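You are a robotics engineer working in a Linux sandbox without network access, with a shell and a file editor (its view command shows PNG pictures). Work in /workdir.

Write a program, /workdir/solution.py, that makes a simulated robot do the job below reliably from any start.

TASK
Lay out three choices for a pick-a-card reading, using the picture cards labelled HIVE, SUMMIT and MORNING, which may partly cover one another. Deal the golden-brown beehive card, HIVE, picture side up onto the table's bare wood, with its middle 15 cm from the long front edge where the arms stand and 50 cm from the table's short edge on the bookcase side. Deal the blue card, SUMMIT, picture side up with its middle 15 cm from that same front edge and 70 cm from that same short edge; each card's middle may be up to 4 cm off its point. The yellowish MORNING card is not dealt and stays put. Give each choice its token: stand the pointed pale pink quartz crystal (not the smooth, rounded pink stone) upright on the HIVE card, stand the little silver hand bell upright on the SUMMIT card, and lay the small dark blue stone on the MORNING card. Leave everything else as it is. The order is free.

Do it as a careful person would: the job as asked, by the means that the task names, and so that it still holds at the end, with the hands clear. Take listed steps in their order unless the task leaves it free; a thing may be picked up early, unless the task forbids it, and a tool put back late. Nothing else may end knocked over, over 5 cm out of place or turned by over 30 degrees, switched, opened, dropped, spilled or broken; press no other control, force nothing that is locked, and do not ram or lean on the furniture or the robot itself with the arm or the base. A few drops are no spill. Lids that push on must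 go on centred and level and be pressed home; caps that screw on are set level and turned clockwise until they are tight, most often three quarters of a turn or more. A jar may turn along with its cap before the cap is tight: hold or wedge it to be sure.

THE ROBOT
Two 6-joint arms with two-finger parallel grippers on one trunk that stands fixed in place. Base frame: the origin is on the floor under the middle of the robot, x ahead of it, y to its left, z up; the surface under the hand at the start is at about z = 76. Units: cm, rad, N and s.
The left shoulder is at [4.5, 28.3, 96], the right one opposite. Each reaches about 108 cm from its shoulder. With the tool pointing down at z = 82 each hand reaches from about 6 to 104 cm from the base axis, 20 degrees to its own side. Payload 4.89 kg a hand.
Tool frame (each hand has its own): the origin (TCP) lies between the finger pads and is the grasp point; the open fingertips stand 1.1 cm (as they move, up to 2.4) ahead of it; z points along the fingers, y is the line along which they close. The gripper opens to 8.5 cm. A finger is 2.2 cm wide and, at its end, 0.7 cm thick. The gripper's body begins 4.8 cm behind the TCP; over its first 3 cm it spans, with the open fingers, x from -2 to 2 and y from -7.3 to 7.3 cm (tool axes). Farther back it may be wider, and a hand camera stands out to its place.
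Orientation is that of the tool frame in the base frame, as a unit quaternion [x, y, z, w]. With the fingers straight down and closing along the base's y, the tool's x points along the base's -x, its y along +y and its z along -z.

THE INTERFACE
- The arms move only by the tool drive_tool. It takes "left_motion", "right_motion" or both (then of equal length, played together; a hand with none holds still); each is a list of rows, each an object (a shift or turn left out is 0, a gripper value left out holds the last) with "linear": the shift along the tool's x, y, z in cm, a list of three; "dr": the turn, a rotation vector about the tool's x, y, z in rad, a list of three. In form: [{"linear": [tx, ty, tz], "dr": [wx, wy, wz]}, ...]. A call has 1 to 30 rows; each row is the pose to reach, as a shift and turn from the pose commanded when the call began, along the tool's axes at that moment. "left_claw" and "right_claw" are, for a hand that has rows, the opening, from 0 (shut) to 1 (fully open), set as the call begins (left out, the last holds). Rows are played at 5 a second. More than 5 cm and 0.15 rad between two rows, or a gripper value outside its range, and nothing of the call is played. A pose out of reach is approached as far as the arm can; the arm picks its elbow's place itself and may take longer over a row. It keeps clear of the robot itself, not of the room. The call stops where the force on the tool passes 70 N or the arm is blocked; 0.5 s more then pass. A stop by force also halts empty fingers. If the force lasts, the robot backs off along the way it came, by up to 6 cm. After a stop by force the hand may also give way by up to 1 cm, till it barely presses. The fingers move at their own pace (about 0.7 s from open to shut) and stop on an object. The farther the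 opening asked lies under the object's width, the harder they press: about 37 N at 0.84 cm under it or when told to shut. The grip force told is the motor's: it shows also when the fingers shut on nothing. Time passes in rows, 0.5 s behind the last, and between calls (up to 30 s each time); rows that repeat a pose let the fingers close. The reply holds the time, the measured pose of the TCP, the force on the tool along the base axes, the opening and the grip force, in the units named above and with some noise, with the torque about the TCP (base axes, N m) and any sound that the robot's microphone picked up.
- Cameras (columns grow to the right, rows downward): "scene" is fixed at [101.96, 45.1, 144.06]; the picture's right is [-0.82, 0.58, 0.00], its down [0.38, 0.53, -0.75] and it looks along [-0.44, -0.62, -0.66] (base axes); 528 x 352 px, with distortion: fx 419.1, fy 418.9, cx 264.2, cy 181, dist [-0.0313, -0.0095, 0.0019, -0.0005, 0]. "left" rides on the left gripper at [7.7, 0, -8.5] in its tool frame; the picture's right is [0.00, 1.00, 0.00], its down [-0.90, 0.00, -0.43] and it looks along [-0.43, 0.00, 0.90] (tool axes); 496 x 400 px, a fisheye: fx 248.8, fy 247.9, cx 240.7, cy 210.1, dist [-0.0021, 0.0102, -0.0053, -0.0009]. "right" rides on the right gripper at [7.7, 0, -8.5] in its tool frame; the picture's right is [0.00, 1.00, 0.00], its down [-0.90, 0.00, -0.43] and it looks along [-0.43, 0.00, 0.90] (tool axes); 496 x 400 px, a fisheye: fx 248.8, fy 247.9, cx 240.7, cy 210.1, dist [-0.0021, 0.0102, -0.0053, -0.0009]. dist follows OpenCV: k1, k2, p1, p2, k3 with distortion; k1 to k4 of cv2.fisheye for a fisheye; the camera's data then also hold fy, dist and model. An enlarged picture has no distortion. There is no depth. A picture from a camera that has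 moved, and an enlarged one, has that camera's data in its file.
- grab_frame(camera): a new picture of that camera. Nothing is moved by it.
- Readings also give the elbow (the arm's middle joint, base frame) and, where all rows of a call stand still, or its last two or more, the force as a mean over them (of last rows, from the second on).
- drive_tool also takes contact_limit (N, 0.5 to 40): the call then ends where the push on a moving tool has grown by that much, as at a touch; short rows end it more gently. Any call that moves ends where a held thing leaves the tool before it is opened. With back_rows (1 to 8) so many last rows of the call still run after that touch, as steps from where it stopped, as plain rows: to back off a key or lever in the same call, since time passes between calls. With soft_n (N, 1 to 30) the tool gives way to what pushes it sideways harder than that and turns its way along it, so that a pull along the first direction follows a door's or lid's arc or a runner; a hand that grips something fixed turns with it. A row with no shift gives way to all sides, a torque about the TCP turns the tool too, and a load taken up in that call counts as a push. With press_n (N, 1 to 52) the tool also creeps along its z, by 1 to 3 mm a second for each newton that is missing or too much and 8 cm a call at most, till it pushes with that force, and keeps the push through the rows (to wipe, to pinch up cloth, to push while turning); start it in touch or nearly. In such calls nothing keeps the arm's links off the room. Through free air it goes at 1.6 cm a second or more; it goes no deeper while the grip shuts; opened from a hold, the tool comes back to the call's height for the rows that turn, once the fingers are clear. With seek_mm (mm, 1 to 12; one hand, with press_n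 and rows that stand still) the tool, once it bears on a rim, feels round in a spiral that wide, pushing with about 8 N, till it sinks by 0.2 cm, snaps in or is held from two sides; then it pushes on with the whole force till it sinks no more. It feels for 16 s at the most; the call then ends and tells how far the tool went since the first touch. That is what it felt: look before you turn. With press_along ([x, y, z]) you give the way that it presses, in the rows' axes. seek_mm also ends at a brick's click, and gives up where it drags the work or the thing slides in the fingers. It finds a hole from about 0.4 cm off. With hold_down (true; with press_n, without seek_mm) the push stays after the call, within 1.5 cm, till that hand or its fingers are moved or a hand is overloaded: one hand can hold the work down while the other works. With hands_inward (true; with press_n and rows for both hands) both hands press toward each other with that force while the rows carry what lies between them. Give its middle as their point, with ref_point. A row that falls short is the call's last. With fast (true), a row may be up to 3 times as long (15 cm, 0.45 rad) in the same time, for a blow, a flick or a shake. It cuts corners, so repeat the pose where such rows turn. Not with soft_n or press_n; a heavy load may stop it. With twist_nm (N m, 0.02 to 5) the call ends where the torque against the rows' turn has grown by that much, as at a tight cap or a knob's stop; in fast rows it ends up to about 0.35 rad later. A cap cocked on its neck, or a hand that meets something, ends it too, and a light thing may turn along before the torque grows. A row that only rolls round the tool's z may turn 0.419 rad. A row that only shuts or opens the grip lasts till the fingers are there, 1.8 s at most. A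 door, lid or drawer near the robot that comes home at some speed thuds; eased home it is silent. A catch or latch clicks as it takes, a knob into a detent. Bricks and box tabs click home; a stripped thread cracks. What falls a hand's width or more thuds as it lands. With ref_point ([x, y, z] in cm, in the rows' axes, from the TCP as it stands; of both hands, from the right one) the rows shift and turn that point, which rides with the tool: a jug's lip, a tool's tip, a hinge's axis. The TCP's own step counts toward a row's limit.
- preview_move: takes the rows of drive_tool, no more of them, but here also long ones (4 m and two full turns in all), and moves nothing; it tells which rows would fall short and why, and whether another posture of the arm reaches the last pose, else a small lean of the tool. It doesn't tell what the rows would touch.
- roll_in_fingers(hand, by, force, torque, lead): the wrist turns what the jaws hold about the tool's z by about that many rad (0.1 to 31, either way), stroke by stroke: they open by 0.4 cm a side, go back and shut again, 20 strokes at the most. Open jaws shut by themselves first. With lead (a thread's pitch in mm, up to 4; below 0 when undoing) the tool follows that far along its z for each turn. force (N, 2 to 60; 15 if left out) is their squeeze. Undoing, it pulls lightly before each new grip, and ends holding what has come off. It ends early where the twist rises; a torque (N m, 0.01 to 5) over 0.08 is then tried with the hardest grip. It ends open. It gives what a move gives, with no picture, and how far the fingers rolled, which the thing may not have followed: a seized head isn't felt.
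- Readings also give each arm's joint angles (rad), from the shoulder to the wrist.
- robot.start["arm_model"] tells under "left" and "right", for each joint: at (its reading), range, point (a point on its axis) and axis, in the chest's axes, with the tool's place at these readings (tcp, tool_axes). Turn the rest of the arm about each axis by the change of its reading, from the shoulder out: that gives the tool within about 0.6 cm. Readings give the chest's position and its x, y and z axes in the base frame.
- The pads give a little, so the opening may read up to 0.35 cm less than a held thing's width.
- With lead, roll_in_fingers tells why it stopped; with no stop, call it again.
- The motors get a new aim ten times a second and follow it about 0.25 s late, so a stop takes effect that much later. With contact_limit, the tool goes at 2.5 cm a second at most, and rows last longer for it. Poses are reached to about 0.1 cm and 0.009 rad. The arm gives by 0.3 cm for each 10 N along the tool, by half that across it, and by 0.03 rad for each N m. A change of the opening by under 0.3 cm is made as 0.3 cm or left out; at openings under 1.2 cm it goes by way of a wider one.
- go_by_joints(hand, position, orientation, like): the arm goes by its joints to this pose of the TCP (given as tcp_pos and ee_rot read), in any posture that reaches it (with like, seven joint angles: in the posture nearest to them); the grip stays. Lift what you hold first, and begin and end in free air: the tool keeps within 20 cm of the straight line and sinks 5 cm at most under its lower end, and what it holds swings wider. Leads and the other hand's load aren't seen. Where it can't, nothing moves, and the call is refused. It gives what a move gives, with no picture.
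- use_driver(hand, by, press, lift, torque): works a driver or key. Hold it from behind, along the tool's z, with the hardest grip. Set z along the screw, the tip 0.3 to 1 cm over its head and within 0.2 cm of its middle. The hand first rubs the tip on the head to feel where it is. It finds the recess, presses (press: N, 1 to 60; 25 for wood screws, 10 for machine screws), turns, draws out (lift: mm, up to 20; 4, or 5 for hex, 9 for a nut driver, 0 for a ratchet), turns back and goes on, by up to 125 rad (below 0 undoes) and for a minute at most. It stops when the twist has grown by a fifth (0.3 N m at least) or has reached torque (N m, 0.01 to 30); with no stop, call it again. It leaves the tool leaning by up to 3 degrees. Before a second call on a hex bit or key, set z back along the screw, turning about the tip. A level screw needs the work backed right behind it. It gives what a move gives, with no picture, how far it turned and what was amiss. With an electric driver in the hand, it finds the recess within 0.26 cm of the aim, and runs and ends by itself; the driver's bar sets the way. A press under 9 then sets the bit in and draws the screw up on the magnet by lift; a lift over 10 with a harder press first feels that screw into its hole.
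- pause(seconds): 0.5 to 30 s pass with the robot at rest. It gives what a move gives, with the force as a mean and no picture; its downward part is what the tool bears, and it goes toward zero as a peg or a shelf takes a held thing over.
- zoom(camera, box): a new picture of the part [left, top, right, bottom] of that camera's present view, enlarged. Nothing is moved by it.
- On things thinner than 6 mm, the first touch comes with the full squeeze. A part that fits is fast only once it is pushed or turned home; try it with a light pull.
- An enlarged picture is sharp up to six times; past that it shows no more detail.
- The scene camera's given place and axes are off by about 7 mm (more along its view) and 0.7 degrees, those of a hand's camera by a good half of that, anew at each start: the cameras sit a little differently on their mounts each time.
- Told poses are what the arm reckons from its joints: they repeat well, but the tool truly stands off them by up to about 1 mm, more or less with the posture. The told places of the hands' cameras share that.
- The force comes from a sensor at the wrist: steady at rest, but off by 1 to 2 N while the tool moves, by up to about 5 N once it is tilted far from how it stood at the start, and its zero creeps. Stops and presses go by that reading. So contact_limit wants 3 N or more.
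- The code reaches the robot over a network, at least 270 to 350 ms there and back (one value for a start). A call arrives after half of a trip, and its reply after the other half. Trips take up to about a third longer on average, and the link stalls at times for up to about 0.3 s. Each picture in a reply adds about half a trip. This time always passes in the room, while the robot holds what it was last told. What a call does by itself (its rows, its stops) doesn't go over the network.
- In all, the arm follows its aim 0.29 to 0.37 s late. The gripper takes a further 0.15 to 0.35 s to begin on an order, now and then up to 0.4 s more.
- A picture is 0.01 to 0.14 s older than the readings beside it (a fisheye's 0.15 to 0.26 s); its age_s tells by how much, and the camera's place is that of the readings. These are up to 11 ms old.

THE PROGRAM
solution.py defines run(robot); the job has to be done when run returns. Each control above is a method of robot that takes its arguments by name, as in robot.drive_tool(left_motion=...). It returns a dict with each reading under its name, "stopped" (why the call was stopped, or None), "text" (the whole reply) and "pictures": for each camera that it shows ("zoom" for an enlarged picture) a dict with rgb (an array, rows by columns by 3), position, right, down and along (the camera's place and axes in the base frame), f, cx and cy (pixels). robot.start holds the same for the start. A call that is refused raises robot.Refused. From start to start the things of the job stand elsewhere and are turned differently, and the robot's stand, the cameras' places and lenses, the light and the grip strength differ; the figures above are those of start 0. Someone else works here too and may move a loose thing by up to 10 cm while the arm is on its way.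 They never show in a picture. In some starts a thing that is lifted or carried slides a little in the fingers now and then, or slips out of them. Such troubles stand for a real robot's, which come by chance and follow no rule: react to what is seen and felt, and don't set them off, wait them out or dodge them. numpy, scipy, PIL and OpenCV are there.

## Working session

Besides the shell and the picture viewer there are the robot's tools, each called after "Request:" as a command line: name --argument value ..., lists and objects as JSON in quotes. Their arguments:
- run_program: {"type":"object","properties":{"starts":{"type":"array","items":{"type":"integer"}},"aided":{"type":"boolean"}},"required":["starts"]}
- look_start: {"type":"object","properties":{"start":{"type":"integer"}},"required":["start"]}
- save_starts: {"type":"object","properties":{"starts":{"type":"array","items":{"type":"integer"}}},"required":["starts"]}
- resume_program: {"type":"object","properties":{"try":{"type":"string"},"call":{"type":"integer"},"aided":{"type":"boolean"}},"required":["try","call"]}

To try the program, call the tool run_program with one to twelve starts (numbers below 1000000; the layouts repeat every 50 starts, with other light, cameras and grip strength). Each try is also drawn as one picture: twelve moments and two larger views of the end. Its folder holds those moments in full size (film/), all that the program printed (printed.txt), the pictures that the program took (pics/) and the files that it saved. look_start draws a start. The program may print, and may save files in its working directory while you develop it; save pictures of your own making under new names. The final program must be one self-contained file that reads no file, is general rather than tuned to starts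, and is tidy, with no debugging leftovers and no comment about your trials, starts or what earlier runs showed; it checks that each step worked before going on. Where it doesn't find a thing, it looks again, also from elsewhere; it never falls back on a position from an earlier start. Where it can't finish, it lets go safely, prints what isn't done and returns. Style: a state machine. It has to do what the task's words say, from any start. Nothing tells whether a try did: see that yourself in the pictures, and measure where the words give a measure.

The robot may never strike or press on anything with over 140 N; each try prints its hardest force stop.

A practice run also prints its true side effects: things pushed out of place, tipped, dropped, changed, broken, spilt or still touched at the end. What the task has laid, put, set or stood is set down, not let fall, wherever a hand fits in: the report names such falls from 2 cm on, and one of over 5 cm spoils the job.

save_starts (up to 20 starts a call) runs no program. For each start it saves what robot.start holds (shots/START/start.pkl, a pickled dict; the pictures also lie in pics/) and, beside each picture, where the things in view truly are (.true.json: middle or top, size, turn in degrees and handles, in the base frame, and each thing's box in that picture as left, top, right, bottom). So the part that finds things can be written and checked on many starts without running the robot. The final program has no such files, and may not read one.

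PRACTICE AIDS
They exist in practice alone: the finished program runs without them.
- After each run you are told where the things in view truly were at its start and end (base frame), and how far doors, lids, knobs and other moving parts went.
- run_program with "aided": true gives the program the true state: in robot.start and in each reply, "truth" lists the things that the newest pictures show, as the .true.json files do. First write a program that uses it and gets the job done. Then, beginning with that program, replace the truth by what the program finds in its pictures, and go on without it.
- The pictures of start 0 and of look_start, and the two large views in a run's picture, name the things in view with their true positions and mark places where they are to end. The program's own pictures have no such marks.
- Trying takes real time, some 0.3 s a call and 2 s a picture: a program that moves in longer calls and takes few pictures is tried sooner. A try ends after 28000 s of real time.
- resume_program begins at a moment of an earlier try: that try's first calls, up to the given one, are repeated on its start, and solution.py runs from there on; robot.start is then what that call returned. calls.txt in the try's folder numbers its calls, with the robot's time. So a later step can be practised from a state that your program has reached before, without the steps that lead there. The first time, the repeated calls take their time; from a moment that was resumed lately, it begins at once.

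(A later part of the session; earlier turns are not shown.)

View /workdir/runs/030_start40/film.png

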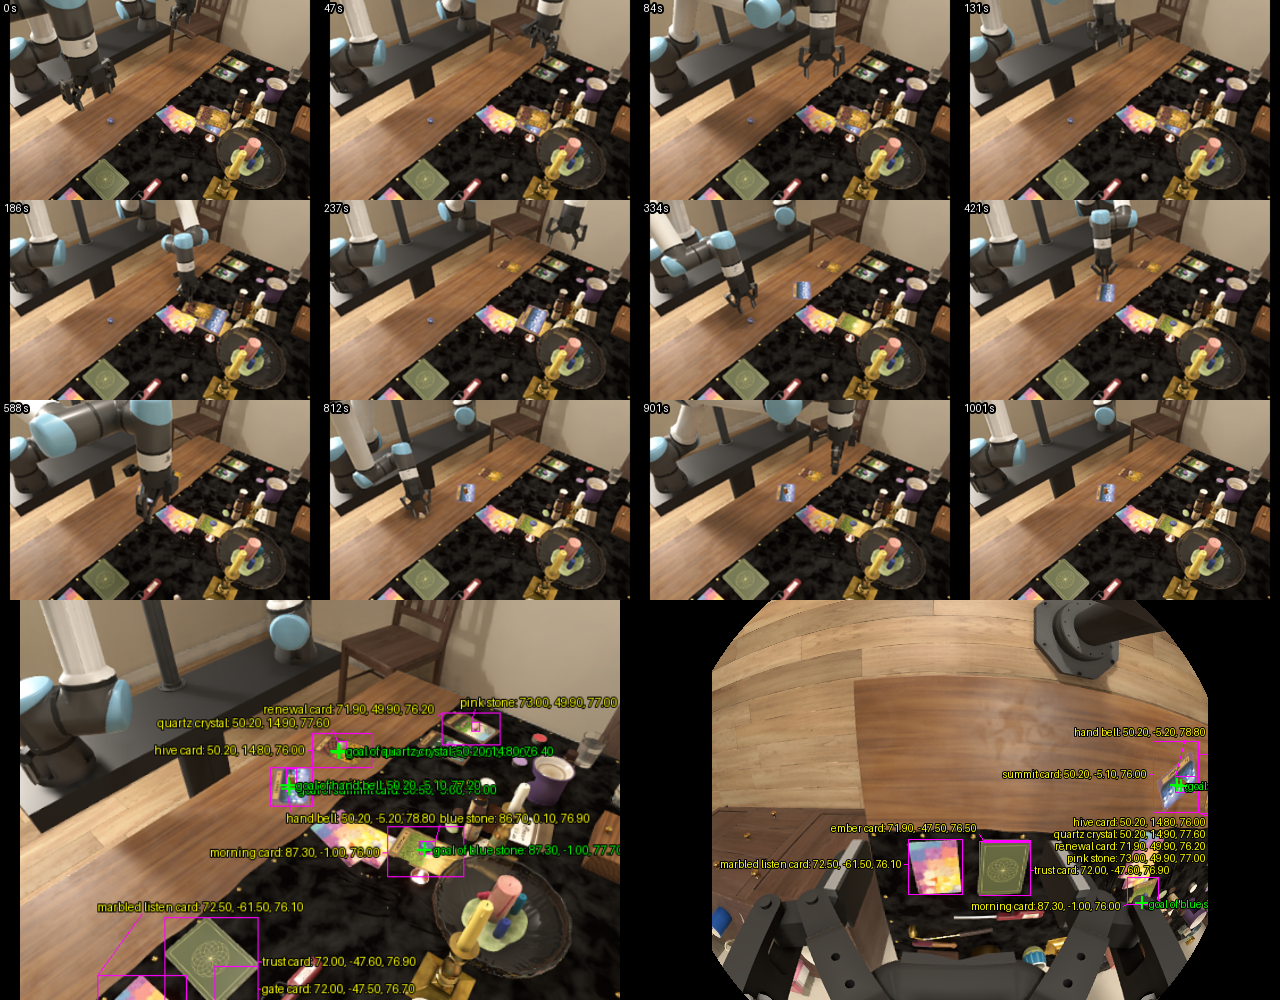

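Request:
run_program --starts '[42,43,44,45,46,47,48,49]'

```text
start 42: the program ran to its end; ended at 998 s after 343 calls; force stops 0; side effects: none; picture: runs/031_start42/film.png
truly, at the start (base frame, cm): hive card middle [89.6, 3.1, 76.8], its own corners [[81.4, 5.7, 77.1], [84.2, -3.5, 76.3], [97.8, 0.5, 76.4], [95.0, 9.8, 77.1]], 100% lying open; bare table edge top [53.5, -5.0, 76.0], turned -90.0 degrees; summit card middle [90.9, 2.3, 76.6], its own corners [[84.9, 8.5, 77.2], [87.3, -5.5, 76.1], [96.9, -3.8, 76.1], [94.4, 10.1, 77.1]], 100% lying open; quartz crystal middle [85.5, -23.1, 77.5], turned 87.0 degrees; hand bell middle [85.3, -37.5, 78.8], turned -148.0 degrees; blue stone middle [62.8, -10.4, 76.8], turned -32.0 degrees; morning card middle [92.0, 0.1, 76.1], its own corners [[84.1, 3.6, 76.0], [85.9, -6.0, 76.1], [99.8, -3.4, 76.0], [98.1, 6.1, 76.0]], 100% lying open; shelter card middle [76.4, 36.1, 76.2], its own corners [[69.0, 40.5, 76.1], [69.6, 30.8, 76.1], [83.8, 31.7, 76.1], [83.2, 41.4, 76.1]], 100% lying open; rain card middle [76.5, 35.9, 76.1], its own corners [[69.1, 40.3, 76.1], [69.7, 30.6, 76.1], [83.9, 31.6, 76.1], [83.2, 41.3, 76.1]], 100% lying open; purple stone middle [77.5, 36.0, 77.0], turned 145.0 degrees; marbled begin card middle [76.4, -9.1, 76.1], its own corners [[70.5, -2.9, 76.0], [68.4, -12.4, 76.0], [82.3, -15.4, 76.0], [84.3, -5.9, 76.1]], 100% lying open; marbled breathe card middle [79.4, -7.7, 76.0], its own corners [[71.7, -3.9, 76.0], [73.1, -13.5, 76.0], [87.1, -11.5, 76.0], [85.7, -1.9, 76.0]], 100% lying open
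truly, at the end (base frame, cm): hive card middle [55.3, 15.0, 76.0], its own corners [[46.9, 16.7, 76.0], [50.6, 7.8, 76.0], [63.7, 13.2, 76.0], [60.0, 22.2, 76.0]], 100% lying open; bare table edge top [53.5, -5.0, 76.0], turned -90.0 degrees; summit card middle [55.4, -4.9, 76.0], its own corners [[47.4, -1.7, 76.0], [55.3, -13.5, 76.0], [63.4, -8.1, 76.0], [55.5, 3.7, 76.0]], 100% lying open; quartz crystal middle [55.4, 15.0, 77.6], turned -145.0 degrees; hand bell middle [55.3, -4.8, 78.8], turned -106.0 degrees; blue stone middle [92.2, 0.3, 76.9], turned 10.0 degrees; morning card middle [91.5, 1.2, 76.0], its own corners [[83.5, 4.4, 76.0], [85.6, -5.1, 76.1], [99.4, -2.0, 76.0], [97.3, 7.5, 76.0]], 100% lying open; marbled listen card middle [77.5, -61.5, 76.1], its own corners [[69.9, -57.4, 76.0], [70.9, -67.1, 76.0], [85.1, -65.6, 76.0], [84.0, -56.0, 76.0]], 100% lying open
truly, parts that move: lighter trigger slides from 0 (shut) to 9 (open) mm: -0 at the start, -0 to -0 on the way, -0 at the end
CARRY_TOKEN: the hand bell slipped
CARRY_TOKEN: the hand bell slipped
CARRY_TOKEN: the quartz crystal slipped
The reading is laid out.

start 43: the program ran to its end; ended at 737 s after 254 calls; force stops 0; side effects: none; picture: runs/031_start43/film.png
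truly, at the start (base frame, cm): hive card middle [84.6, 13.1, 76.8], its own corners [[76.4, 15.7, 77.1], [79.2, 6.5, 76.3], [92.8, 10.5, 76.4], [90.0, 19.8, 77.1]], 100% lying open; bare table edge top [48.5, 5.0, 76.0], turned -90.0 degrees; summit card middle [85.9, 12.3, 76.6], its own corners [[79.9, 18.5, 77.2], [82.3, 4.5, 76.1], [91.9, 6.2, 76.1], [89.4, 20.1, 77.1]], 100% lying open; quartz crystal middle [89.7, -21.6, 77.5], turned 85.0 degrees; hand bell middle [95.3, -25.4, 78.8], turned 176.0 degrees; blue stone middle [49.6, -17.8, 76.8], turned -62.0 degrees; morning card middle [87.0, 10.1, 76.1], its own corners [[79.1, 13.6, 76.0], [80.9, 4.0, 76.1], [94.8, 6.6, 76.0], [93.1, 16.1, 76.0]], 100% lying open; trust card middle [72.0, -37.6, 76.9], its own corners [[64.8, -32.9, 76.8], [65.0, -42.6, 76.8], [79.2, -42.3, 76.9], [79.0, -32.6, 76.9]], 100% lying open; moss card middle [72.0, -37.5, 76.8], its own corners [[64.8, -32.8, 76.8], [65.0, -42.5, 76.8], [79.2, -42.2, 76.8], [79.0, -32.5, 76.8]], 100% lying open; orchard card middle [72.0, -37.5, 76.7], its own corners [[64.8, -32.8, 76.7], [65.0, -42.5, 76.7], [79.2, -42.2, 76.7], [79.0, -32.5, 76.7]], 100% lying open; ember card middle [71.9, -37.5, 76.5], its own corners [[64.7, -32.8, 76.4], [64.9, -42.5, 76.4], [79.1, -42.2, 76.5], [78.9, -32.5, 76.4]], 100% lying open; frost card middle [72.0, -37.5, 76.3], its own corners [[64.8, -32.7, 76.2], [65.0, -42.4, 76.2], [79.2, -42.2, 76.2], [79.0, -32.5, 76.2]], 100% lying open; patience card middle [72.0, -37.5, 76.0], its own corners [[64.9, -32.7, 76.0], [65.0, -42.4, 76.0], [79.2, -42.4, 76.0], [79.1, -32.7, 76.0]], 100% lying open; marbled begin card middle [71.4, 0.9, 76.1], its own corners [[65.5, 7.1, 76.0], [63.4, -2.4, 76.0], [77.3, -5.4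, 76.0], [79.3, 4.1, 76.1]], 100% lying open; marbled breathe card middle [74.4, 2.3, 76.0], its own corners [[66.7, 6.1, 76.0], [68.1, -3.5, 76.0], [82.1, -1.5, 76.0], [80.7, 8.1, 76.0]], 100% lying open; lighter trigger middle [85.4, -33.5, 76.9], slid to -0.0 (shut 0.0, open 0.9)
truly, at the end (base frame, cm): hive card middle [50.1, 25.0, 76.0], its own corners [[41.5, 25.6, 76.0], [46.5, 17.2, 76.0], [58.7, 24.4, 76.0], [53.8, 32.8, 76.0]], 100% lying open; bare table edge top [48.5, 5.0, 76.0], turned -90.0 degrees; summit card middle [50.1, 5.0, 76.0], its own corners [[42.6, 9.3, 76.0], [48.8, -3.5, 76.0], [57.5, 0.7, 76.0], [51.4, 13.5, 76.0]], 100% lying open; quartz crystal middle [50.1, 24.9, 77.6], turned 75.0 degrees; hand bell middle [50.1, 5.0, 78.8], turned -147.0 degrees; blue stone middle [87.0, 9.9, 76.9], turned -114.0 degrees; morning card middle [87.2, 9.9, 76.1], its own corners [[79.3, 13.4, 76.0], [81.0, 3.9, 76.1], [95.0, 6.3, 76.0], [93.3, 15.8, 76.0]], 100% lying open; renewal card middle [71.9, 59.9, 76.2], its own corners [[65.2, 65.3, 76.1], [64.5, 55.6, 76.1], [78.6, 54.5, 76.1], [79.4, 64.2, 76.1]], 100% lying open; bloom card middle [72.0, 59.9, 76.1], its own corners [[65.3, 65.3, 76.1], [64.6, 55.7, 76.1], [78.7, 54.5, 76.1], [79.5, 64.2, 76.1]], 100% lying open; pink stone middle [73.0, 59.9, 77.0], turned -74.0 degrees; marbled listen card middle [72.5, -51.5, 76.1], its own corners [[64.9, -47.4, 76.0], [65.9, -57.1, 76.0], [80.1, -55.6, 76.0], [79.0, -46.0, 76.0]], 100% lying open; shelter card middle [71.4, 46.1, 76.2], its own corners [[64.0, 50.5, 76.1], [64.6, 40.8, 76.1], [78.8, 41.7, 76.1], [78.2, 51.4, 76.1]], 100% lying open; purple stone middle [72.5, 46.0, 77.0], turned 145.0 degrees; roots card middle [71.4, 46.0,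 76.0], its own corners [[64.0, 50.3, 76.0], [64.7, 40.6, 76.0], [78.9, 41.7, 76.0], [78.1, 51.4, 76.0]], 100% lying open; rain card middle [71.5, 45.9, 76.1], its own corners [[64.1, 50.3, 76.1], [64.7, 40.6, 76.1], [78.9, 41.6, 76.1], [78.2, 51.3, 76.1]], 100% lying open
truly, parts that move: lighter trigger slides from 0 (shut) to 9 (open) mm: -0 at the start, -0 to -0 on the way, -0 at the end; card box lid turns from 0 (shut) to 105 (open) degrees: -0 at the start, -0 to -0 on the way, -0 at the end
The reading is laid out.

start 44: the program ran to its end; ended at 700 s after 247 calls; force stops 0; side effects: none; picture: runs/031_start44/film.png
truly, at the start (base frame, cm): hive card middle [84.6, 8.1, 76.8], its own corners [[76.4, 10.7, 77.1], [79.2, 1.5, 76.3], [92.8, 5.5, 76.4], [90.0, 14.8, 77.1]], 100% lying open; bare table edge top [48.5, 0.0, 76.0], turned -90.0 degrees; summit card middle [85.9, 7.3, 76.6], its own corners [[79.9, 13.5, 77.2], [82.3, -0.5, 76.1], [91.9, 1.2, 76.1], [89.4, 15.1, 77.1]], 100% lying open; quartz crystal middle [80.7, -31.9, 77.5], turned 65.0 degrees; hand bell middle [81.8, -15.1, 78.8], turned 15.0 degrees; blue stone middle [49.7, -40.4, 76.8], turned -27.0 degrees; morning card middle [87.0, 5.1, 76.1], its own corners [[79.1, 8.6, 76.0], [80.9, -1.0, 76.1], [94.8, 1.6, 76.0], [93.1, 11.1, 76.0]], 100% lying open; bottle cap middle [90.1, 21.4, 83.5], turned -70.0 degrees; purple stone middle [72.5, 41.0, 77.0], turned 145.0 degrees; rain card middle [71.5, 40.9, 76.1], its own corners [[64.1, 45.3, 76.1], [64.7, 35.6, 76.1], [78.9, 36.6, 76.1], [78.2, 46.3, 76.1]], 100% lying open; shelter card middle [71.4, 41.1, 76.2], its own corners [[64.0, 45.5, 76.1], [64.6, 35.8, 76.1], [78.8, 36.7, 76.1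], [78.2, 46.4, 76.1]], 100% lying open; bottle cap middle [92.2, 15.0, 83.5], turned -56.0 degrees; mint oil bottle middle [90.1, 21.4, 80.0], turned -70.0 degrees; jasper chip middle [86.7, 19.7, 76.3], turned -70.0 degrees; white tealight middle [87.5, 33.0, 76.7], turned -90.0 degrees; white taper candle middle [98.7, 11.6, 93.8], turned -90.0 degrees
truly, at the end (base frame, cm): hive card middle [50.3, 19.8, 76.0], its own corners [[42.2, 22.5, 76.0], [44.9, 13.2, 76.0], [58.5, 17.1, 76.0], [55.8, 26.4, 76.0]], 100% lying open; bare table edge top [48.5, 0.0, 76.0], turned -90.0 degrees; summit card middle [50.3, -0.3, 76.0], its own corners [[42.6, 3.5, 76.0], [49.6, -8.9, 76.0], [58.0, -4.0, 76.0], [51.0, 8.3, 76.0]], 100% lying open; quartz crystal middle [50.2, 19.7, 77.6], turned 76.0 degrees; hand bell middle [50.3, -0.1, 78.8], turned -3.0 degrees; blue stone middle [86.9, 5.6, 76.9], turned 77.0 degrees; morning card middle [86.9, 5.1, 76.0], its own corners [[79.1, 8.6, 76.0], [80.8, -1.0, 76.1], [94.8, 1.6, 76.0], [93.0, 11.1, 76.0]], 100% lying open; renewal card middle [71.9, 54.9, 76.2], its own corners [[65.2, 60.3, 76.1], [64.5, 50.6, 76.1], [78.6, 49.5, 76.1], [79.4, 59.2, 76.1]], 100% lying open; bloom card middle [72.0, 54.9, 76.1], its own corners [[65.3, 60.3, 76.1], [64.5, 50.7, 76.1], [78.7, 49.5, 76.1], [79.5, 59.2, 76.1]], 100% lying open; pink stone middle [73.0, 54.9, 77.0], turned -74.0 degrees; marbled listen card middle [72.5, -56.5, 76.1], its own corners [[64.9, -52.4, 76.0], [65.9, -62.1, 76.0], [80.1, -60.6, 76.0], [79.0, -51.0, 76.0]], 100% lying open; trust card middle [72.0, -42.6, 76.9], its own corners [[64.8, -37.9, 76.8], [65.0, -47.6, 76.8], [79.2, -47.3, 76.9], [79.0, -37.6, 76.9]], 100% lying open; moss card middle [72.0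, -42.5, 76.8], its own corners [[64.8, -37.8, 76.8], [65.0, -47.5, 76.8], [79.2, -47.2, 76.8], [79.0, -37.5, 76.8]], 100% lying open; tide card middle [72.0, -42.5, 76.6], its own corners [[64.8, -37.8, 76.6], [65.0, -47.5, 76.6], [79.2, -47.2, 76.6], [79.0, -37.5, 76.6]], 100% lying open; ember card middle [71.9, -42.5, 76.5], its own corners [[64.7, -37.8, 76.4], [64.9, -47.5, 76.4], [79.1, -47.2, 76.5], [78.9, -37.5, 76.4]], 100% lying open; path card middle [72.0, -42.6, 76.3], its own corners [[64.8, -37.9, 76.3], [65.1, -47.6, 76.3], [79.3, -47.2, 76.3], [79.0, -37.5, 76.3]], 100% lying open
truly, parts that move: lighter trigger slides from 0 (shut) to 9 (open) mm: -0 at the start, -0 to -0 on the way, -0 at the end
The reading is laid out.

start 45: the program ran to its end; ended at 703 s after 241 calls; force stops 0; side effects: none; picture: runs/031_start45/film.png
truly, at the start (base frame, cm): hive card middle [79.6, 8.1, 76.8], its own corners [[71.4, 10.7, 77.1], [74.2, 1.5, 76.3], [87.8, 5.5, 76.4], [85.0, 14.8, 77.1]], 100% lying open; bare table edge top [43.5, 0.0, 76.0], turned -90.0 degrees; summit card middle [80.9, 7.3, 76.6], its own corners [[74.9, 13.5, 77.2], [77.3, -0.5, 76.1], [86.9, 1.2, 76.1], [84.4, 15.1, 77.1]], 100% lying open; quartz crystal middle [80.2, -17.4, 77.5], turned 23.0 degrees; hand bell middle [74.8, -28.0, 78.8], turned 107.0 degrees; blue stone middle [42.0, -33.9, 76.8], turned 68.0 degrees; morning card middle [82.0, 5.1, 76.1], its own corners [[74.1, 8.6, 76.0], [75.9, -1.0, 76.1], [89.8, 1.6, 76.0], [88.1, 11.1, 76.0]], 100% lying open; bottle cap middle [85.1, 21.4, 83.5], turned -70.0 degrees; bottle cap middle [87.2, 15.0, 83.5], turned -56.0 degrees; jasper chip middle [81.7, 19.7, 76.3], turned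 -70.0 degrees; marbled breathe card middle [69.4, -2.7, 76.0], its own corners [[61.7, 1.1, 76.0], [63.1, -8.5, 76.0], [77.1, -6.5, 76.0], [75.7, 3.1, 76.0]], 100% lying open; marbled begin card middle [66.4, -4.1, 76.1], its own corners [[60.5, 2.1, 76.0], [58.4, -7.4, 76.0], [72.3, -10.4, 76.0], [74.3, -0.9, 76.1]], 100% lying open; mint oil bottle middle [85.1, 21.4, 80.0], turned -70.0 degrees; green stone middle [82.7, 14.6, 76.4], turned -52.0 degrees; rosemary oil bottle middle [87.2, 15.0, 80.0], turned -56.0 degrees; white taper candle middle [93.7, 11.6, 93.8], turned -90.0 degrees
truly, at the end (base frame, cm): hive card middle [45.1, 19.5, 76.0], its own corners [[37.2, 22.8, 76.0], [39.1, 13.3, 76.0], [53.0, 16.2, 76.0], [51.1, 25.7, 76.0]], 100% lying open; bare table edge top [43.5, 0.0, 76.0], turned -90.0 degrees; summit card middle [45.3, -0.5, 76.0], its own corners [[37.9, 3.8, 76.0], [44.0, -9.0, 76.0], [52.8, -4.8, 76.0], [46.7, 8.0, 76.0]], 100% lying open; quartz crystal middle [45.0, 19.3, 77.6], turned 62.0 degrees; hand bell middle [45.3, -0.6, 78.8], turned 151.0 degrees; blue stone middle [81.9, 4.9, 76.9], turned 33.0 degrees; morning card middle [82.0, 5.1, 76.0], its own corners [[74.1, 8.6, 76.0], [75.9, -1.0, 76.1], [89.8, 1.6, 76.0], [88.1, 11.1, 76.0]], 100% lying open; pink stone middle [68.0, 54.9, 77.0], turned -74.0 degrees; renewal card middle [66.9, 54.9, 76.2], its own corners [[60.2, 60.3, 76.1], [59.5, 50.6, 76.1], [73.6, 49.5, 76.1], [74.4, 59.2, 76.1]], 100% lying open; bloom card middle [67.0, 54.9, 76.1], its own corners [[60.3, 60.3, 76.1], [59.5, 50.7, 76.1], [73.7, 49.5, 76.1], [74.5, 59.2, 76.1]], 100% lying open; marbled listen card middle [67.5, -56.5, 76.1], its own corners [[59.9, -52.4, 76.0], [60.9, -62.1,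 76.0], [75.1, -60.6, 76.0], [74.0, -50.9, 76.0]], 100% lying open; trust card middle [67.0, -42.6, 76.9], its own corners [[59.8, -37.9, 76.8], [60.0, -47.6, 76.8], [74.2, -47.3, 76.9], [74.0, -37.6, 76.9]], 100% lying open; moss card middle [67.0, -42.5, 76.8], its own corners [[59.8, -37.8, 76.8], [60.0, -47.5, 76.8], [74.2, -47.2, 76.8], [74.0, -37.5, 76.8]], 100% lying open; frost card middle [67.0, -42.5, 76.3], its own corners [[59.8, -37.7, 76.2], [60.0, -47.4, 76.2], [74.2, -47.2, 76.2], [74.0, -37.5, 76.2]], 100% lying open; purple stone middle [67.5, 41.0, 77.0], turned 145.0 degrees; shelter card middle [66.4, 41.1, 76.2], its own corners [[59.0, 45.5, 76.1], [59.6, 35.8, 76.1], [73.8, 36.7, 76.1], [73.2, 46.4, 76.1]], 100% lying open
truly, parts that move: lighter trigger slides from 0 (shut) to 9 (open) mm: -0 at the start, -0 to -0 on the way, -0 at the end
The reading is laid out.

start 46: the program ran to its end; ended at 758 s after 255 calls; force stops 0; side effects: none; picture: runs/031_start46/film.png
truly, at the start (base frame, cm): hive card middle [84.6, 3.1, 76.8], its own corners [[76.4, 5.7, 77.1], [79.2, -3.5, 76.3], [92.8, 0.5, 76.4], [90.0, 9.8, 77.1]], 100% lying open; bare table edge top [48.5, -5.0, 76.0], turned -90.0 degrees; summit card middle [85.9, 2.3, 76.6], its own corners [[79.9, 8.5, 77.2], [82.3, -5.5, 76.1], [91.9, -3.8, 76.1], [89.4, 10.1, 77.1]], 100% lying open; quartz crystal middle [94.1, -32.6, 77.5], turned 125.0 degrees; hand bell middle [95.8, -40.9, 78.8], turned -55.0 degrees; blue stone middle [41.5, -23.8, 76.8], turned -75.0 degrees; morning card middle [87.0, 0.1, 76.1], its own corners [[79.1, 3.6, 76.0], [80.9, -6.0, 76.1], [94.8, -3.4, 76.0], [93.1, 6.1, 76.0]], 100% lying open; trust card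 middle [72.0, -47.6, 76.9], its own corners [[64.8, -42.9, 76.8], [65.0, -52.6, 76.8], [79.2, -52.3, 76.9], [79.0, -42.6, 76.9]], 100% lying open; moss card middle [72.0, -47.5, 76.8], its own corners [[64.8, -42.8, 76.8], [65.0, -52.5, 76.8], [79.2, -52.2, 76.8], [79.0, -42.5, 76.8]], 100% lying open; breeze card middle [72.0, -47.5, 76.8], its own corners [[64.7, -42.9, 76.7], [65.0, -52.6, 76.7], [79.2, -52.2, 76.7], [78.9, -42.5, 76.7]], 100% lying open; tide card middle [72.0, -47.5, 76.6], its own corners [[64.8, -42.8, 76.6], [65.0, -52.5, 76.6], [79.2, -52.2, 76.6], [79.0, -42.5, 76.6]], 100% lying open; nest card middle [72.0, -47.5, 76.5], its own corners [[64.8, -42.8, 76.5], [65.0, -52.5, 76.5], [79.2, -52.2, 76.5], [79.0, -42.5, 76.5]], 100% lying open; ember card middle [71.9, -47.5, 76.5], its own corners [[64.7, -42.8, 76.4], [64.9, -52.5, 76.4], [79.1, -52.2, 76.5], [78.9, -42.5, 76.4]], 100% lying open; frost card middle [72.0, -47.5, 76.3], its own corners [[64.8, -42.7, 76.2], [65.0, -52.4, 76.2], [79.2, -52.2, 76.2], [79.0, -42.5, 76.2]], 100% lying open; harvest card middle [72.0, -47.5, 76.1], its own corners [[64.8, -42.8, 76.1], [65.0, -52.5, 76.1], [79.2, -52.2, 76.1], [79.0, -42.5, 76.1]], 100% lying open; patience card middle [72.0, -47.5, 76.0], its own corners [[64.9, -42.7, 76.0], [65.0, -52.4, 76.0], [79.2, -52.4, 76.0], [79.1, -42.7, 76.0]], 100% lying open
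truly, at the end (base frame, cm): hive card middle [50.6, 14.8, 76.0], its own corners [[42.7, 18.2, 76.0], [44.6, 8.7, 76.0], [58.5, 11.4, 76.0], [56.7, 20.9, 76.0]], 100% lying open; bare table edge top [48.5, -5.0, 76.0], turned -90.0 degrees; summit card middle [50.4, -5.2, 76.0], its own corners [[42.9, -0.9, 76.0], [49.1, -13.7, 76.0], [57.8, -9.5, 76.0], [51.7, 3.3, 76.0]], 100% lying open; quartz crystal middle [50.3, 15.1, 77.6], turned -138.0 degrees; hand bell middle [50.4, -4.9, 78.8], turned -39.0 degrees; blue stone middle [86.7, 0.1, 76.9], turned -138.0 degrees; morning card middle [86.9, 0.1, 76.0], its own corners [[79.1, 3.6, 76.0], [80.8, -5.9, 76.1], [94.8, -3.3, 76.0], [93.1, 6.2, 76.0]], 100% lying open; marbled listen card middle [72.5, -61.5, 76.1], its own corners [[64.9, -57.4, 76.0], [65.9, -67.1, 76.0], [80.1, -65.6, 76.0], [79.0, -56.0, 76.0]], 100% lying open; trust card middle [72.0, -47.6, 76.9], its own corners [[64.8, -42.9, 76.8], [65.0, -52.6, 76.8], [79.2, -52.3, 76.9], [79.0, -42.6, 76.9]], 100% lying open; moss card middle [72.0, -47.5, 76.8], its own corners [[64.8, -42.8, 76.8], [65.0, -52.5, 76.8], [79.2, -52.2, 76.8], [79.0, -42.5, 76.8]], 100% lying open; renewal card middle [71.9, 49.9, 76.2], its own corners [[65.2, 55.3, 76.1], [64.5, 45.6, 76.1], [78.6, 44.5, 76.1], [79.4, 54.2, 76.1]], 100% lying open; bloom card middle [72.0, 49.9, 76.1], its own corners [[65.3, 55.3, 76.1], [64.5, 45.7, 76.1], [78.7, 44.5, 76.1], [79.5, 54.2, 76.1]], 100% lying open; pink stone middle [73.0, 49.9, 77.0], turned -74.0 degrees; thaw card middle [72.0, 49.9, 76.0], its own corners [[65.3, 55.4, 76.0], [64.5, 45.7, 76.0], [78.7, 44.5, 76.0], [79.5, 54.2, 76.0]], 100% lying open
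truly, parts that move: lighter trigger slides from 0 (shut) to 9 (open) mm: -0 at the start, -0 to -0 on the way, -0 at the end
The reading is laid out.

start 47: the program ran to its end; ended at 724 s after 253 calls; force stops 0; side effects: none; picture: runs/031_start47/film.png
truly, at the start (base frame, cm): hive card middle [84.6, 3.1, 76.8], its own corners [[76.4, 5.7, 77.1], [79.2, -3.5, 76.3], [92.8, 0.5, 76.4], [90.0, 9.8, 77.1]], 100% lying open; bare table edge top [48.5, -5.0, 76.0], turned -90.0 degrees; summit card middle [85.9, 2.3, 76.6], its own corners [[79.9, 8.5, 77.2], [82.3, -5.5, 76.1], [91.9, -3.8, 76.1], [89.4, 10.1, 77.1]], 100% lying open; quartz crystal middle [77.7, -18.8, 77.5], turned -20.0 degrees; hand bell middle [75.5, -35.5, 78.8], turned -115.0 degrees; blue stone middle [45.2, -33.8, 76.8], turned -124.0 degrees; morning card middle [87.0, 0.1, 76.1], its own corners [[79.1, 3.6, 76.0], [80.9, -6.0, 76.1], [94.8, -3.4, 76.0], [93.1, 6.1, 76.0]], 100% lying open; purple stone middle [72.5, 36.0, 77.0], turned 145.0 degrees; rain card middle [71.5, 35.9, 76.1], its own corners [[64.1, 40.3, 76.1], [64.7, 30.6, 76.1], [78.9, 31.6, 76.1], [78.2, 41.3, 76.1]], 100% lying open; shelter card middle [71.4, 36.1, 76.2], its own corners [[64.0, 40.5, 76.1], [64.6, 30.8, 76.1], [78.8, 31.7, 76.1], [78.2, 41.4, 76.1]], 100% lying open; bottle cap middle [90.1, 16.4, 83.5], turned -70.0 degrees; mint oil bottle middle [90.1, 16.4, 80.0], turned -70.0 degrees; jasper chip middle [86.6, 14.7, 76.3], turned -70.0 degrees; white tealight middle [87.5, 28.0, 76.7], turned -90.0 degrees; bottle cap middle [92.2, 10.0, 83.5], turned -56.0 degrees; green stone middle [87.7, 9.6, 76.4], turned -52.0 degrees
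truly, at the end (base frame, cm): hive card middle [50.1, 15.0, 76.0], its own corners [[42.4, 18.8, 76.0], [43.7, 9.2, 76.0], [57.8, 11.1, 76.0], [56.5, 20.7, 76.0]], 100% lying open; bare table edge top [48.5, -5.0, 76.0], turned -90.0 degrees; summit card middle [50.3, -5.2, 76.0], its own corners [[43.2, -0.3, 76.0], [48.2, -13.6, 76.0], [57.3, -10.2, 76.0], [52.3, 3.1, 76.0]], 100% lying open; quartz crystal middle [50.3, 14.9, 77.6], turned -108.0 degrees; hand bell middle [50.5, -5.0, 78.8], turned -36.0 degrees; blue stone middle [86.9, 0.1, 76.9], turned -144.0 degrees; morning card middle [87.0, 0.0, 76.0], its own corners [[79.1, 3.6, 76.0], [80.9, -6.0, 76.1], [94.8, -3.5, 76.0], [93.1, 6.1, 76.0]], 100% lying open; renewal card middle [71.9, 49.9, 76.2], its own corners [[65.2, 55.3, 76.1], [64.5, 45.6, 76.1], [78.6, 44.5, 76.1], [79.4, 54.2, 76.1]], 100% lying open; marbled listen card middle [72.5, -61.5, 76.1], its own corners [[64.9, -57.4, 76.0], [65.9, -67.1, 76.0], [80.1, -65.6, 76.0], [79.0, -56.0, 76.0]], 100% lying open; bloom card middle [72.0, 49.9, 76.1], its own corners [[65.3, 55.3, 76.1], [64.5, 45.7, 76.1], [78.7, 44.5, 76.1], [79.5, 54.2, 76.1]], 100% lying open; pink stone middle [73.0, 49.9, 77.0], turned -74.0 degrees; thaw card middle [72.0, 49.9, 76.0], its own corners [[65.3, 55.4, 76.0], [64.5, 45.7, 76.0], [78.7, 44.5, 76.0], [79.5, 54.2, 76.0]], 100% lying open; trust card middle [72.0, -47.6, 76.9], its own corners [[64.8, -42.9, 76.8], [65.0, -52.6, 76.8], [79.2, -52.3, 76.9], [79.0, -42.6, 76.9]], 100% lying open; moss card middle [72.0, -47.5, 76.8], its own corners [[64.8, -42.8, 76.8], [65.0, -52.5, 76.8], [79.2, -52.2, 76.8], [79.0, -42.5, 76.8]], 100% lying open
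truly, parts that move: lighter trigger slides from 0 (shut) to 9 (open) mm: -0 at the start, -0 to -0 on the way, -0 at the end
The reading is laid out.

start 48: the program ran to its end; ended at 929 s after 316 calls; force stops 0; side effects: none; picture: runs/031_start48/film.png
truly, at the start (base frame, cm): hive card middle [84.6, 13.1, 76.8], its own corners [[76.4, 15.7, 77.1], [79.2, 6.5, 76.3], [92.8, 10.5, 76.4], [90.0, 19.8, 77.1]], 100% lying open; bare table edge top [48.5, 5.0, 76.0], turned -90.0 degrees; summit card middle [85.9, 12.3, 76.6], its own corners [[79.9, 18.5, 77.2], [82.3, 4.5, 76.1], [91.9, 6.2, 76.1], [89.4, 20.1, 77.1]], 100% lying open; quartz crystal middle [82.7, -22.3, 77.5], turned -23.0 degrees; hand bell middle [73.6, -9.8, 78.8], turned 11.0 degrees; blue stone middle [51.6, -5.5, 76.8], turned 40.0 degrees; morning card middle [87.0, 10.1, 76.1], its own corners [[79.1, 13.6, 76.0], [80.9, 4.0, 76.1], [94.8, 6.6, 76.0], [93.1, 16.1, 76.0]], 100% lying open; purple stone middle [72.5, 46.0, 77.0], turned 145.0 degrees; shelter card middle [71.4, 46.1, 76.2], its own corners [[64.0, 50.5, 76.1], [64.6, 40.8, 76.1], [78.8, 41.7, 76.1], [78.2, 51.4, 76.1]], 100% lying open; rain card middle [71.5, 45.9, 76.1], its own corners [[64.1, 50.3, 76.1], [64.7, 40.6, 76.1], [78.9, 41.6, 76.1], [78.2, 51.3, 76.1]], 100% lying open; bottle cap middle [90.1, 26.4, 83.5], turned -70.0 degrees; white tealight middle [87.5, 38.0, 76.7], turned -90.0 degrees; marbled begin card middle [71.4, 0.9, 76.1], its own corners [[65.5, 7.1, 76.0], [63.4, -2.4, 76.0], [77.3, -5.4, 76.0], [79.3, 4.1, 76.1]], 100% lying open; mint oil bottle middle [90.1, 26.4, 80.0], turned -70.0 degrees; pink stone middle [73.0, 59.9, 77.0], turned -74.0 degrees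; bottle cap middle [92.2, 20.0, 83.5], turned -56.0 degrees
truly, at the end (base frame, cm): hive card middle [50.4, 24.7, 76.0], its own corners [[43.4, 29.8, 76.0], [43.2, 20.1, 76.0], [57.4, 19.7, 76.0], [57.6, 29.4, 76.0]], 100% lying open; bare table edge top [48.5, 5.0, 76.0], turned -90.0 degrees; summit card middle [50.3, 4.7, 76.0], its own corners [[43.0, 9.2, 76.0], [48.7, -3.8, 76.0], [57.6, 0.1, 76.0], [51.9, 13.1, 76.0]], 100% lying open; quartz crystal middle [49.0, 23.2, 77.6], turned -138.0 degrees; hand bell middle [50.1, 4.8, 78.8], turned 7.0 degrees; blue stone middle [86.8, 10.3, 76.9], turned 33.0 degrees; morning card middle [87.1, 9.8, 76.0], its own corners [[79.4, 13.6, 76.0], [80.8, 4.0, 76.1], [94.9, 6.1, 76.0], [93.4, 15.7, 76.0]], 100% lying open; renewal card middle [71.9, 59.9, 76.2], its own corners [[65.2, 65.3, 76.1], [64.5, 55.6, 76.1], [78.6, 54.5, 76.1], [79.4, 64.2, 76.1]], 100% lying open; bloom card middle [72.0, 59.9, 76.1], its own corners [[65.3, 65.3, 76.1], [64.6, 55.7, 76.1], [78.7, 54.5, 76.1], [79.5, 64.2, 76.1]], 100% lying open; pink stone middle [73.0, 59.9, 77.0], turned -74.0 degrees; marbled listen card middle [72.5, -51.5, 76.1], its own corners [[64.9, -47.4, 76.0], [65.9, -57.1, 76.0], [80.1, -55.6, 76.0], [79.0, -46.0, 76.0]], 100% lying open; shelter card middle [71.4, 46.1, 76.2], its own corners [[64.0, 50.5, 76.1], [64.6, 40.8, 76.1], [78.8, 41.7, 76.1], [78.2, 51.4, 76.1]], 100% lying open; purple stone middle [72.5, 46.0, 77.0], turned 145.0 degrees; rain card middle [71.5, 45.9, 76.1], its own corners [[64.1, 50.3, 76.1], [64.7, 40.6, 76.1], [78.9, 41.6, 76.1], [78.2, 51.3, 76.1]], 100% lying open
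truly, parts that move: lighter trigger slides from 0 (shut) to 9 (open) mm: -0 at the start, -0 to -0 on the way, -0 at the end; card box lid turns from 0 (shut) to 105 (open) degrees: -0 at the start, -0 to -0 on the way, -0 at the end
CARRY_TOKEN: the quartz crystal slipped
CARRY_TOKEN: the quartz crystal slipped
The reading is laid out.

start 49: the program ran to its end; ended at 811 s after 276 calls; force stops 0; side effects: none; picture: runs/031_start49/film.png
truly, at the start (base frame, cm): hive card middle [84.6, 3.1, 76.8], its own corners [[76.4, 5.7, 77.1], [79.2, -3.5, 76.3], [92.8, 0.5, 76.4], [90.0, 9.8, 77.1]], 100% lying open; bare table edge top [48.5, -5.0, 76.0], turned -90.0 degrees; summit card middle [85.9, 2.3, 76.6], its own corners [[79.9, 8.5, 77.2], [82.3, -5.5, 76.1], [91.9, -3.8, 76.1], [89.4, 10.1, 77.1]], 100% lying open; quartz crystal middle [84.9, -15.7, 77.5], turned 162.0 degrees; hand bell middle [87.1, -21.8, 78.8], turned -40.0 degrees; blue stone middle [40.8, -26.6, 76.8], turned -114.0 degrees; morning card middle [87.0, 0.1, 76.1], its own corners [[79.1, 3.6, 76.0], [80.9, -6.0, 76.1], [94.8, -3.4, 76.0], [93.1, 6.1, 76.0]], 100% lying open; marbled begin card middle [71.4, -9.1, 76.1], its own corners [[65.5, -2.9, 76.0], [63.4, -12.4, 76.0], [77.3, -15.4, 76.0], [79.3, -5.9, 76.1]], 100% lying open; trust card middle [72.0, -47.6, 76.9], its own corners [[64.8, -42.9, 76.8], [65.0, -52.6, 76.8], [79.2, -52.3, 76.9], [79.0, -42.6, 76.9]], 100% lying open; moss card middle [72.0, -47.5, 76.8], its own corners [[64.8, -42.8, 76.8], [65.0, -52.5, 76.8], [79.2, -52.2, 76.8], [79.0, -42.5, 76.8]], 100% lying open; ember card middle [71.9, -47.5, 76.5], its own corners [[64.7, -42.8, 76.4], [64.9, -52.5, 76.4], [79.1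, -52.2, 76.5], [78.9, -42.5, 76.4]], 100% lying open; frost card middle [72.0, -47.5, 76.3], its own corners [[64.8, -42.7, 76.2], [65.0, -52.4, 76.2], [79.2, -52.2, 76.2], [79.0, -42.5, 76.2]], 100% lying open; marbled breathe card middle [74.4, -7.7, 76.0], its own corners [[66.7, -3.9, 76.0], [68.1, -13.5, 76.0], [82.1, -11.5, 76.0], [80.7, -1.9, 76.0]], 100% lying open; lighter trigger middle [85.4, -43.5, 76.9], slid to -0.0 (shut 0.0, open 0.9); purple stone middle [72.5, 36.0, 77.0], turned 145.0 degrees; shelter card middle [71.4, 36.1, 76.2], its own corners [[64.0, 40.5, 76.1], [64.6, 30.8, 76.1], [78.8, 31.7, 76.1], [78.2, 41.4, 76.1]], 100% lying open
truly, at the end (base frame, cm): hive card middle [50.4, 15.0, 76.0], its own corners [[43.5, 20.1, 76.0], [43.0, 10.5, 76.0], [57.2, 9.8, 76.0], [57.7, 19.5, 76.0]], 100% lying open; bare table edge top [48.5, -5.0, 76.0], turned -90.0 degrees; summit card middle [50.4, -5.1, 76.0], its own corners [[43.2, -0.5, 76.0], [48.7, -13.6, 76.0], [57.7, -9.8, 76.0], [52.1, 3.3, 76.0]], 100% lying open; quartz crystal middle [50.4, 15.2, 77.6], turned -126.0 degrees; hand bell middle [50.3, -5.0, 78.8], turned -106.0 degrees; blue stone middle [86.8, 0.2, 76.9], turned -133.0 degrees; morning card middle [86.9, 0.1, 76.0], its own corners [[79.1, 3.6, 76.0], [80.8, -5.9, 76.1], [94.8, -3.4, 76.0], [93.1, 6.1, 76.0]], 100% lying open; marbled listen card middle [72.5, -61.5, 76.1], its own corners [[64.9, -57.4, 76.0], [65.9, -67.1, 76.0], [80.1, -65.6, 76.0], [79.0, -56.0, 76.0]], 100% lying open; trust card middle [72.0, -47.6, 76.9], its own corners [[64.8, -42.9, 76.8], [65.0, -52.6, 76.8], [79.2, -52.3, 76.9], [79.0, -42.6, 76.9]], 100% lying open; moss card middle [72.0, -47.5, 76.8], its own corners [[64.8, -42.8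, 76.8], [65.0, -52.5, 76.8], [79.2, -52.2, 76.8], [79.0, -42.5, 76.8]], 100% lying open; renewal card middle [71.9, 49.9, 76.2], its own corners [[65.2, 55.3, 76.1], [64.5, 45.6, 76.1], [78.6, 44.5, 76.1], [79.4, 54.2, 76.1]], 100% lying open; bloom card middle [72.0, 49.9, 76.1], its own corners [[65.3, 55.3, 76.1], [64.5, 45.7, 76.1], [78.7, 44.5, 76.1], [79.5, 54.2, 76.1]], 100% lying open; pink stone middle [73.0, 49.9, 77.0], turned -74.0 degrees
truly, parts that move: lighter trigger slides from 0 (shut) to 9 (open) mm: -0 at the start, -0 to -0 on the way, -0 at the end
CARRY_TOKEN: the hand bell slipped
CARRY_TOKEN: the quartz crystal slipped
The reading is laid out.
```

```bash
cd /workdir; cmp solution.py runs/031_start49/solution.py && cmp solution.py runs/030_start30/solution.py && echo same; ls runs/031_start48/pics | tail -6; ls runs/031_start48/pics | grep -c zoom; grep -h slipped runs/03[01]_*/printed.txt | sort | uniq -c; grep -l slipped runs/03[01]_*/printed.txt | wc -l; ls runs/031_start48/film
```

```text
same
359_zoom.json
359_zoom.png
361_zoom.json
361_zoom.png
363_zoom.json
363_zoom.png
168
      6 CARRY_TOKEN: the hand bell slipped
      8 CARRY_TOKEN: the quartz crystal slipped
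8
00_0s.png
01_35s.png
02_92s.png
03_126s.png
04_157s.png
05_204s.png
06_292s.png
07_367s.png
08_459s.png
09_568s.png
10_794s.png
11_929s.png
```

```bash
cd /workdir; python - <<'E'
import glob,cv2,numpy as np
T=[]
for d in sorted(glob.glob('runs/03[01]_*')):
    Z=sorted(glob.glob(d+'/pics/*_zoom.png'))[-18:]
    ims=[]
    for f in (Z[3],Z[6],Z[0]):
        im=cv2.imread(f); h,w=im.shape[:2]; r=int(min(h,w)*.33)
        ims.append(cv2.resize(im[h//2-r:h//2+r,w//2-r:w//2+r],(120,120),interpolation=cv2.INTER_AREA)[::-1,::-1])
    t=np.ascontiguousarray(np.hstack(ims)); cv2.putText(t,d[-2:],(2,14),0,.5,(0,255,0),2); T.append(np.pad(t,((2,2),(3,3),(0,0))))
cv2.imwrite('dev/final_tokens.png',np.vstack([np.hstack(T[i:i+4]) for i in range(0,20,4)]))
E
```

```text
(no output)
```

View /workdir/dev/final_tokens.png

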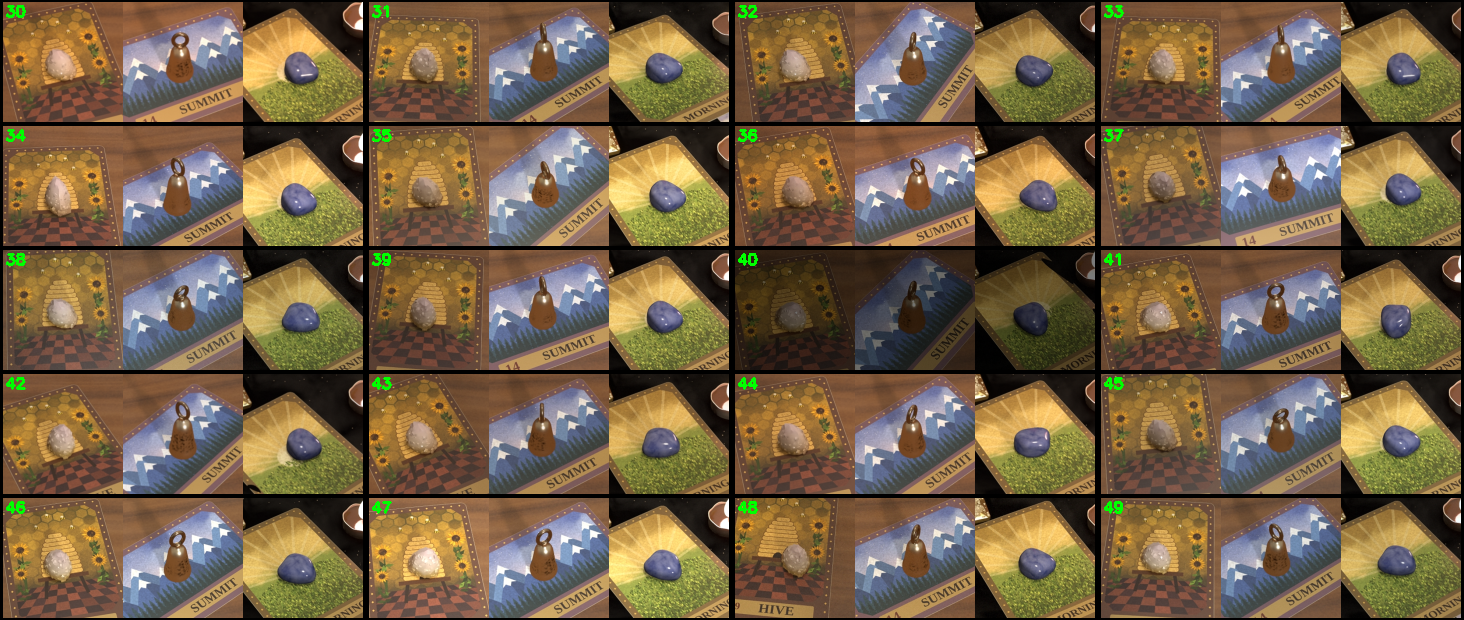

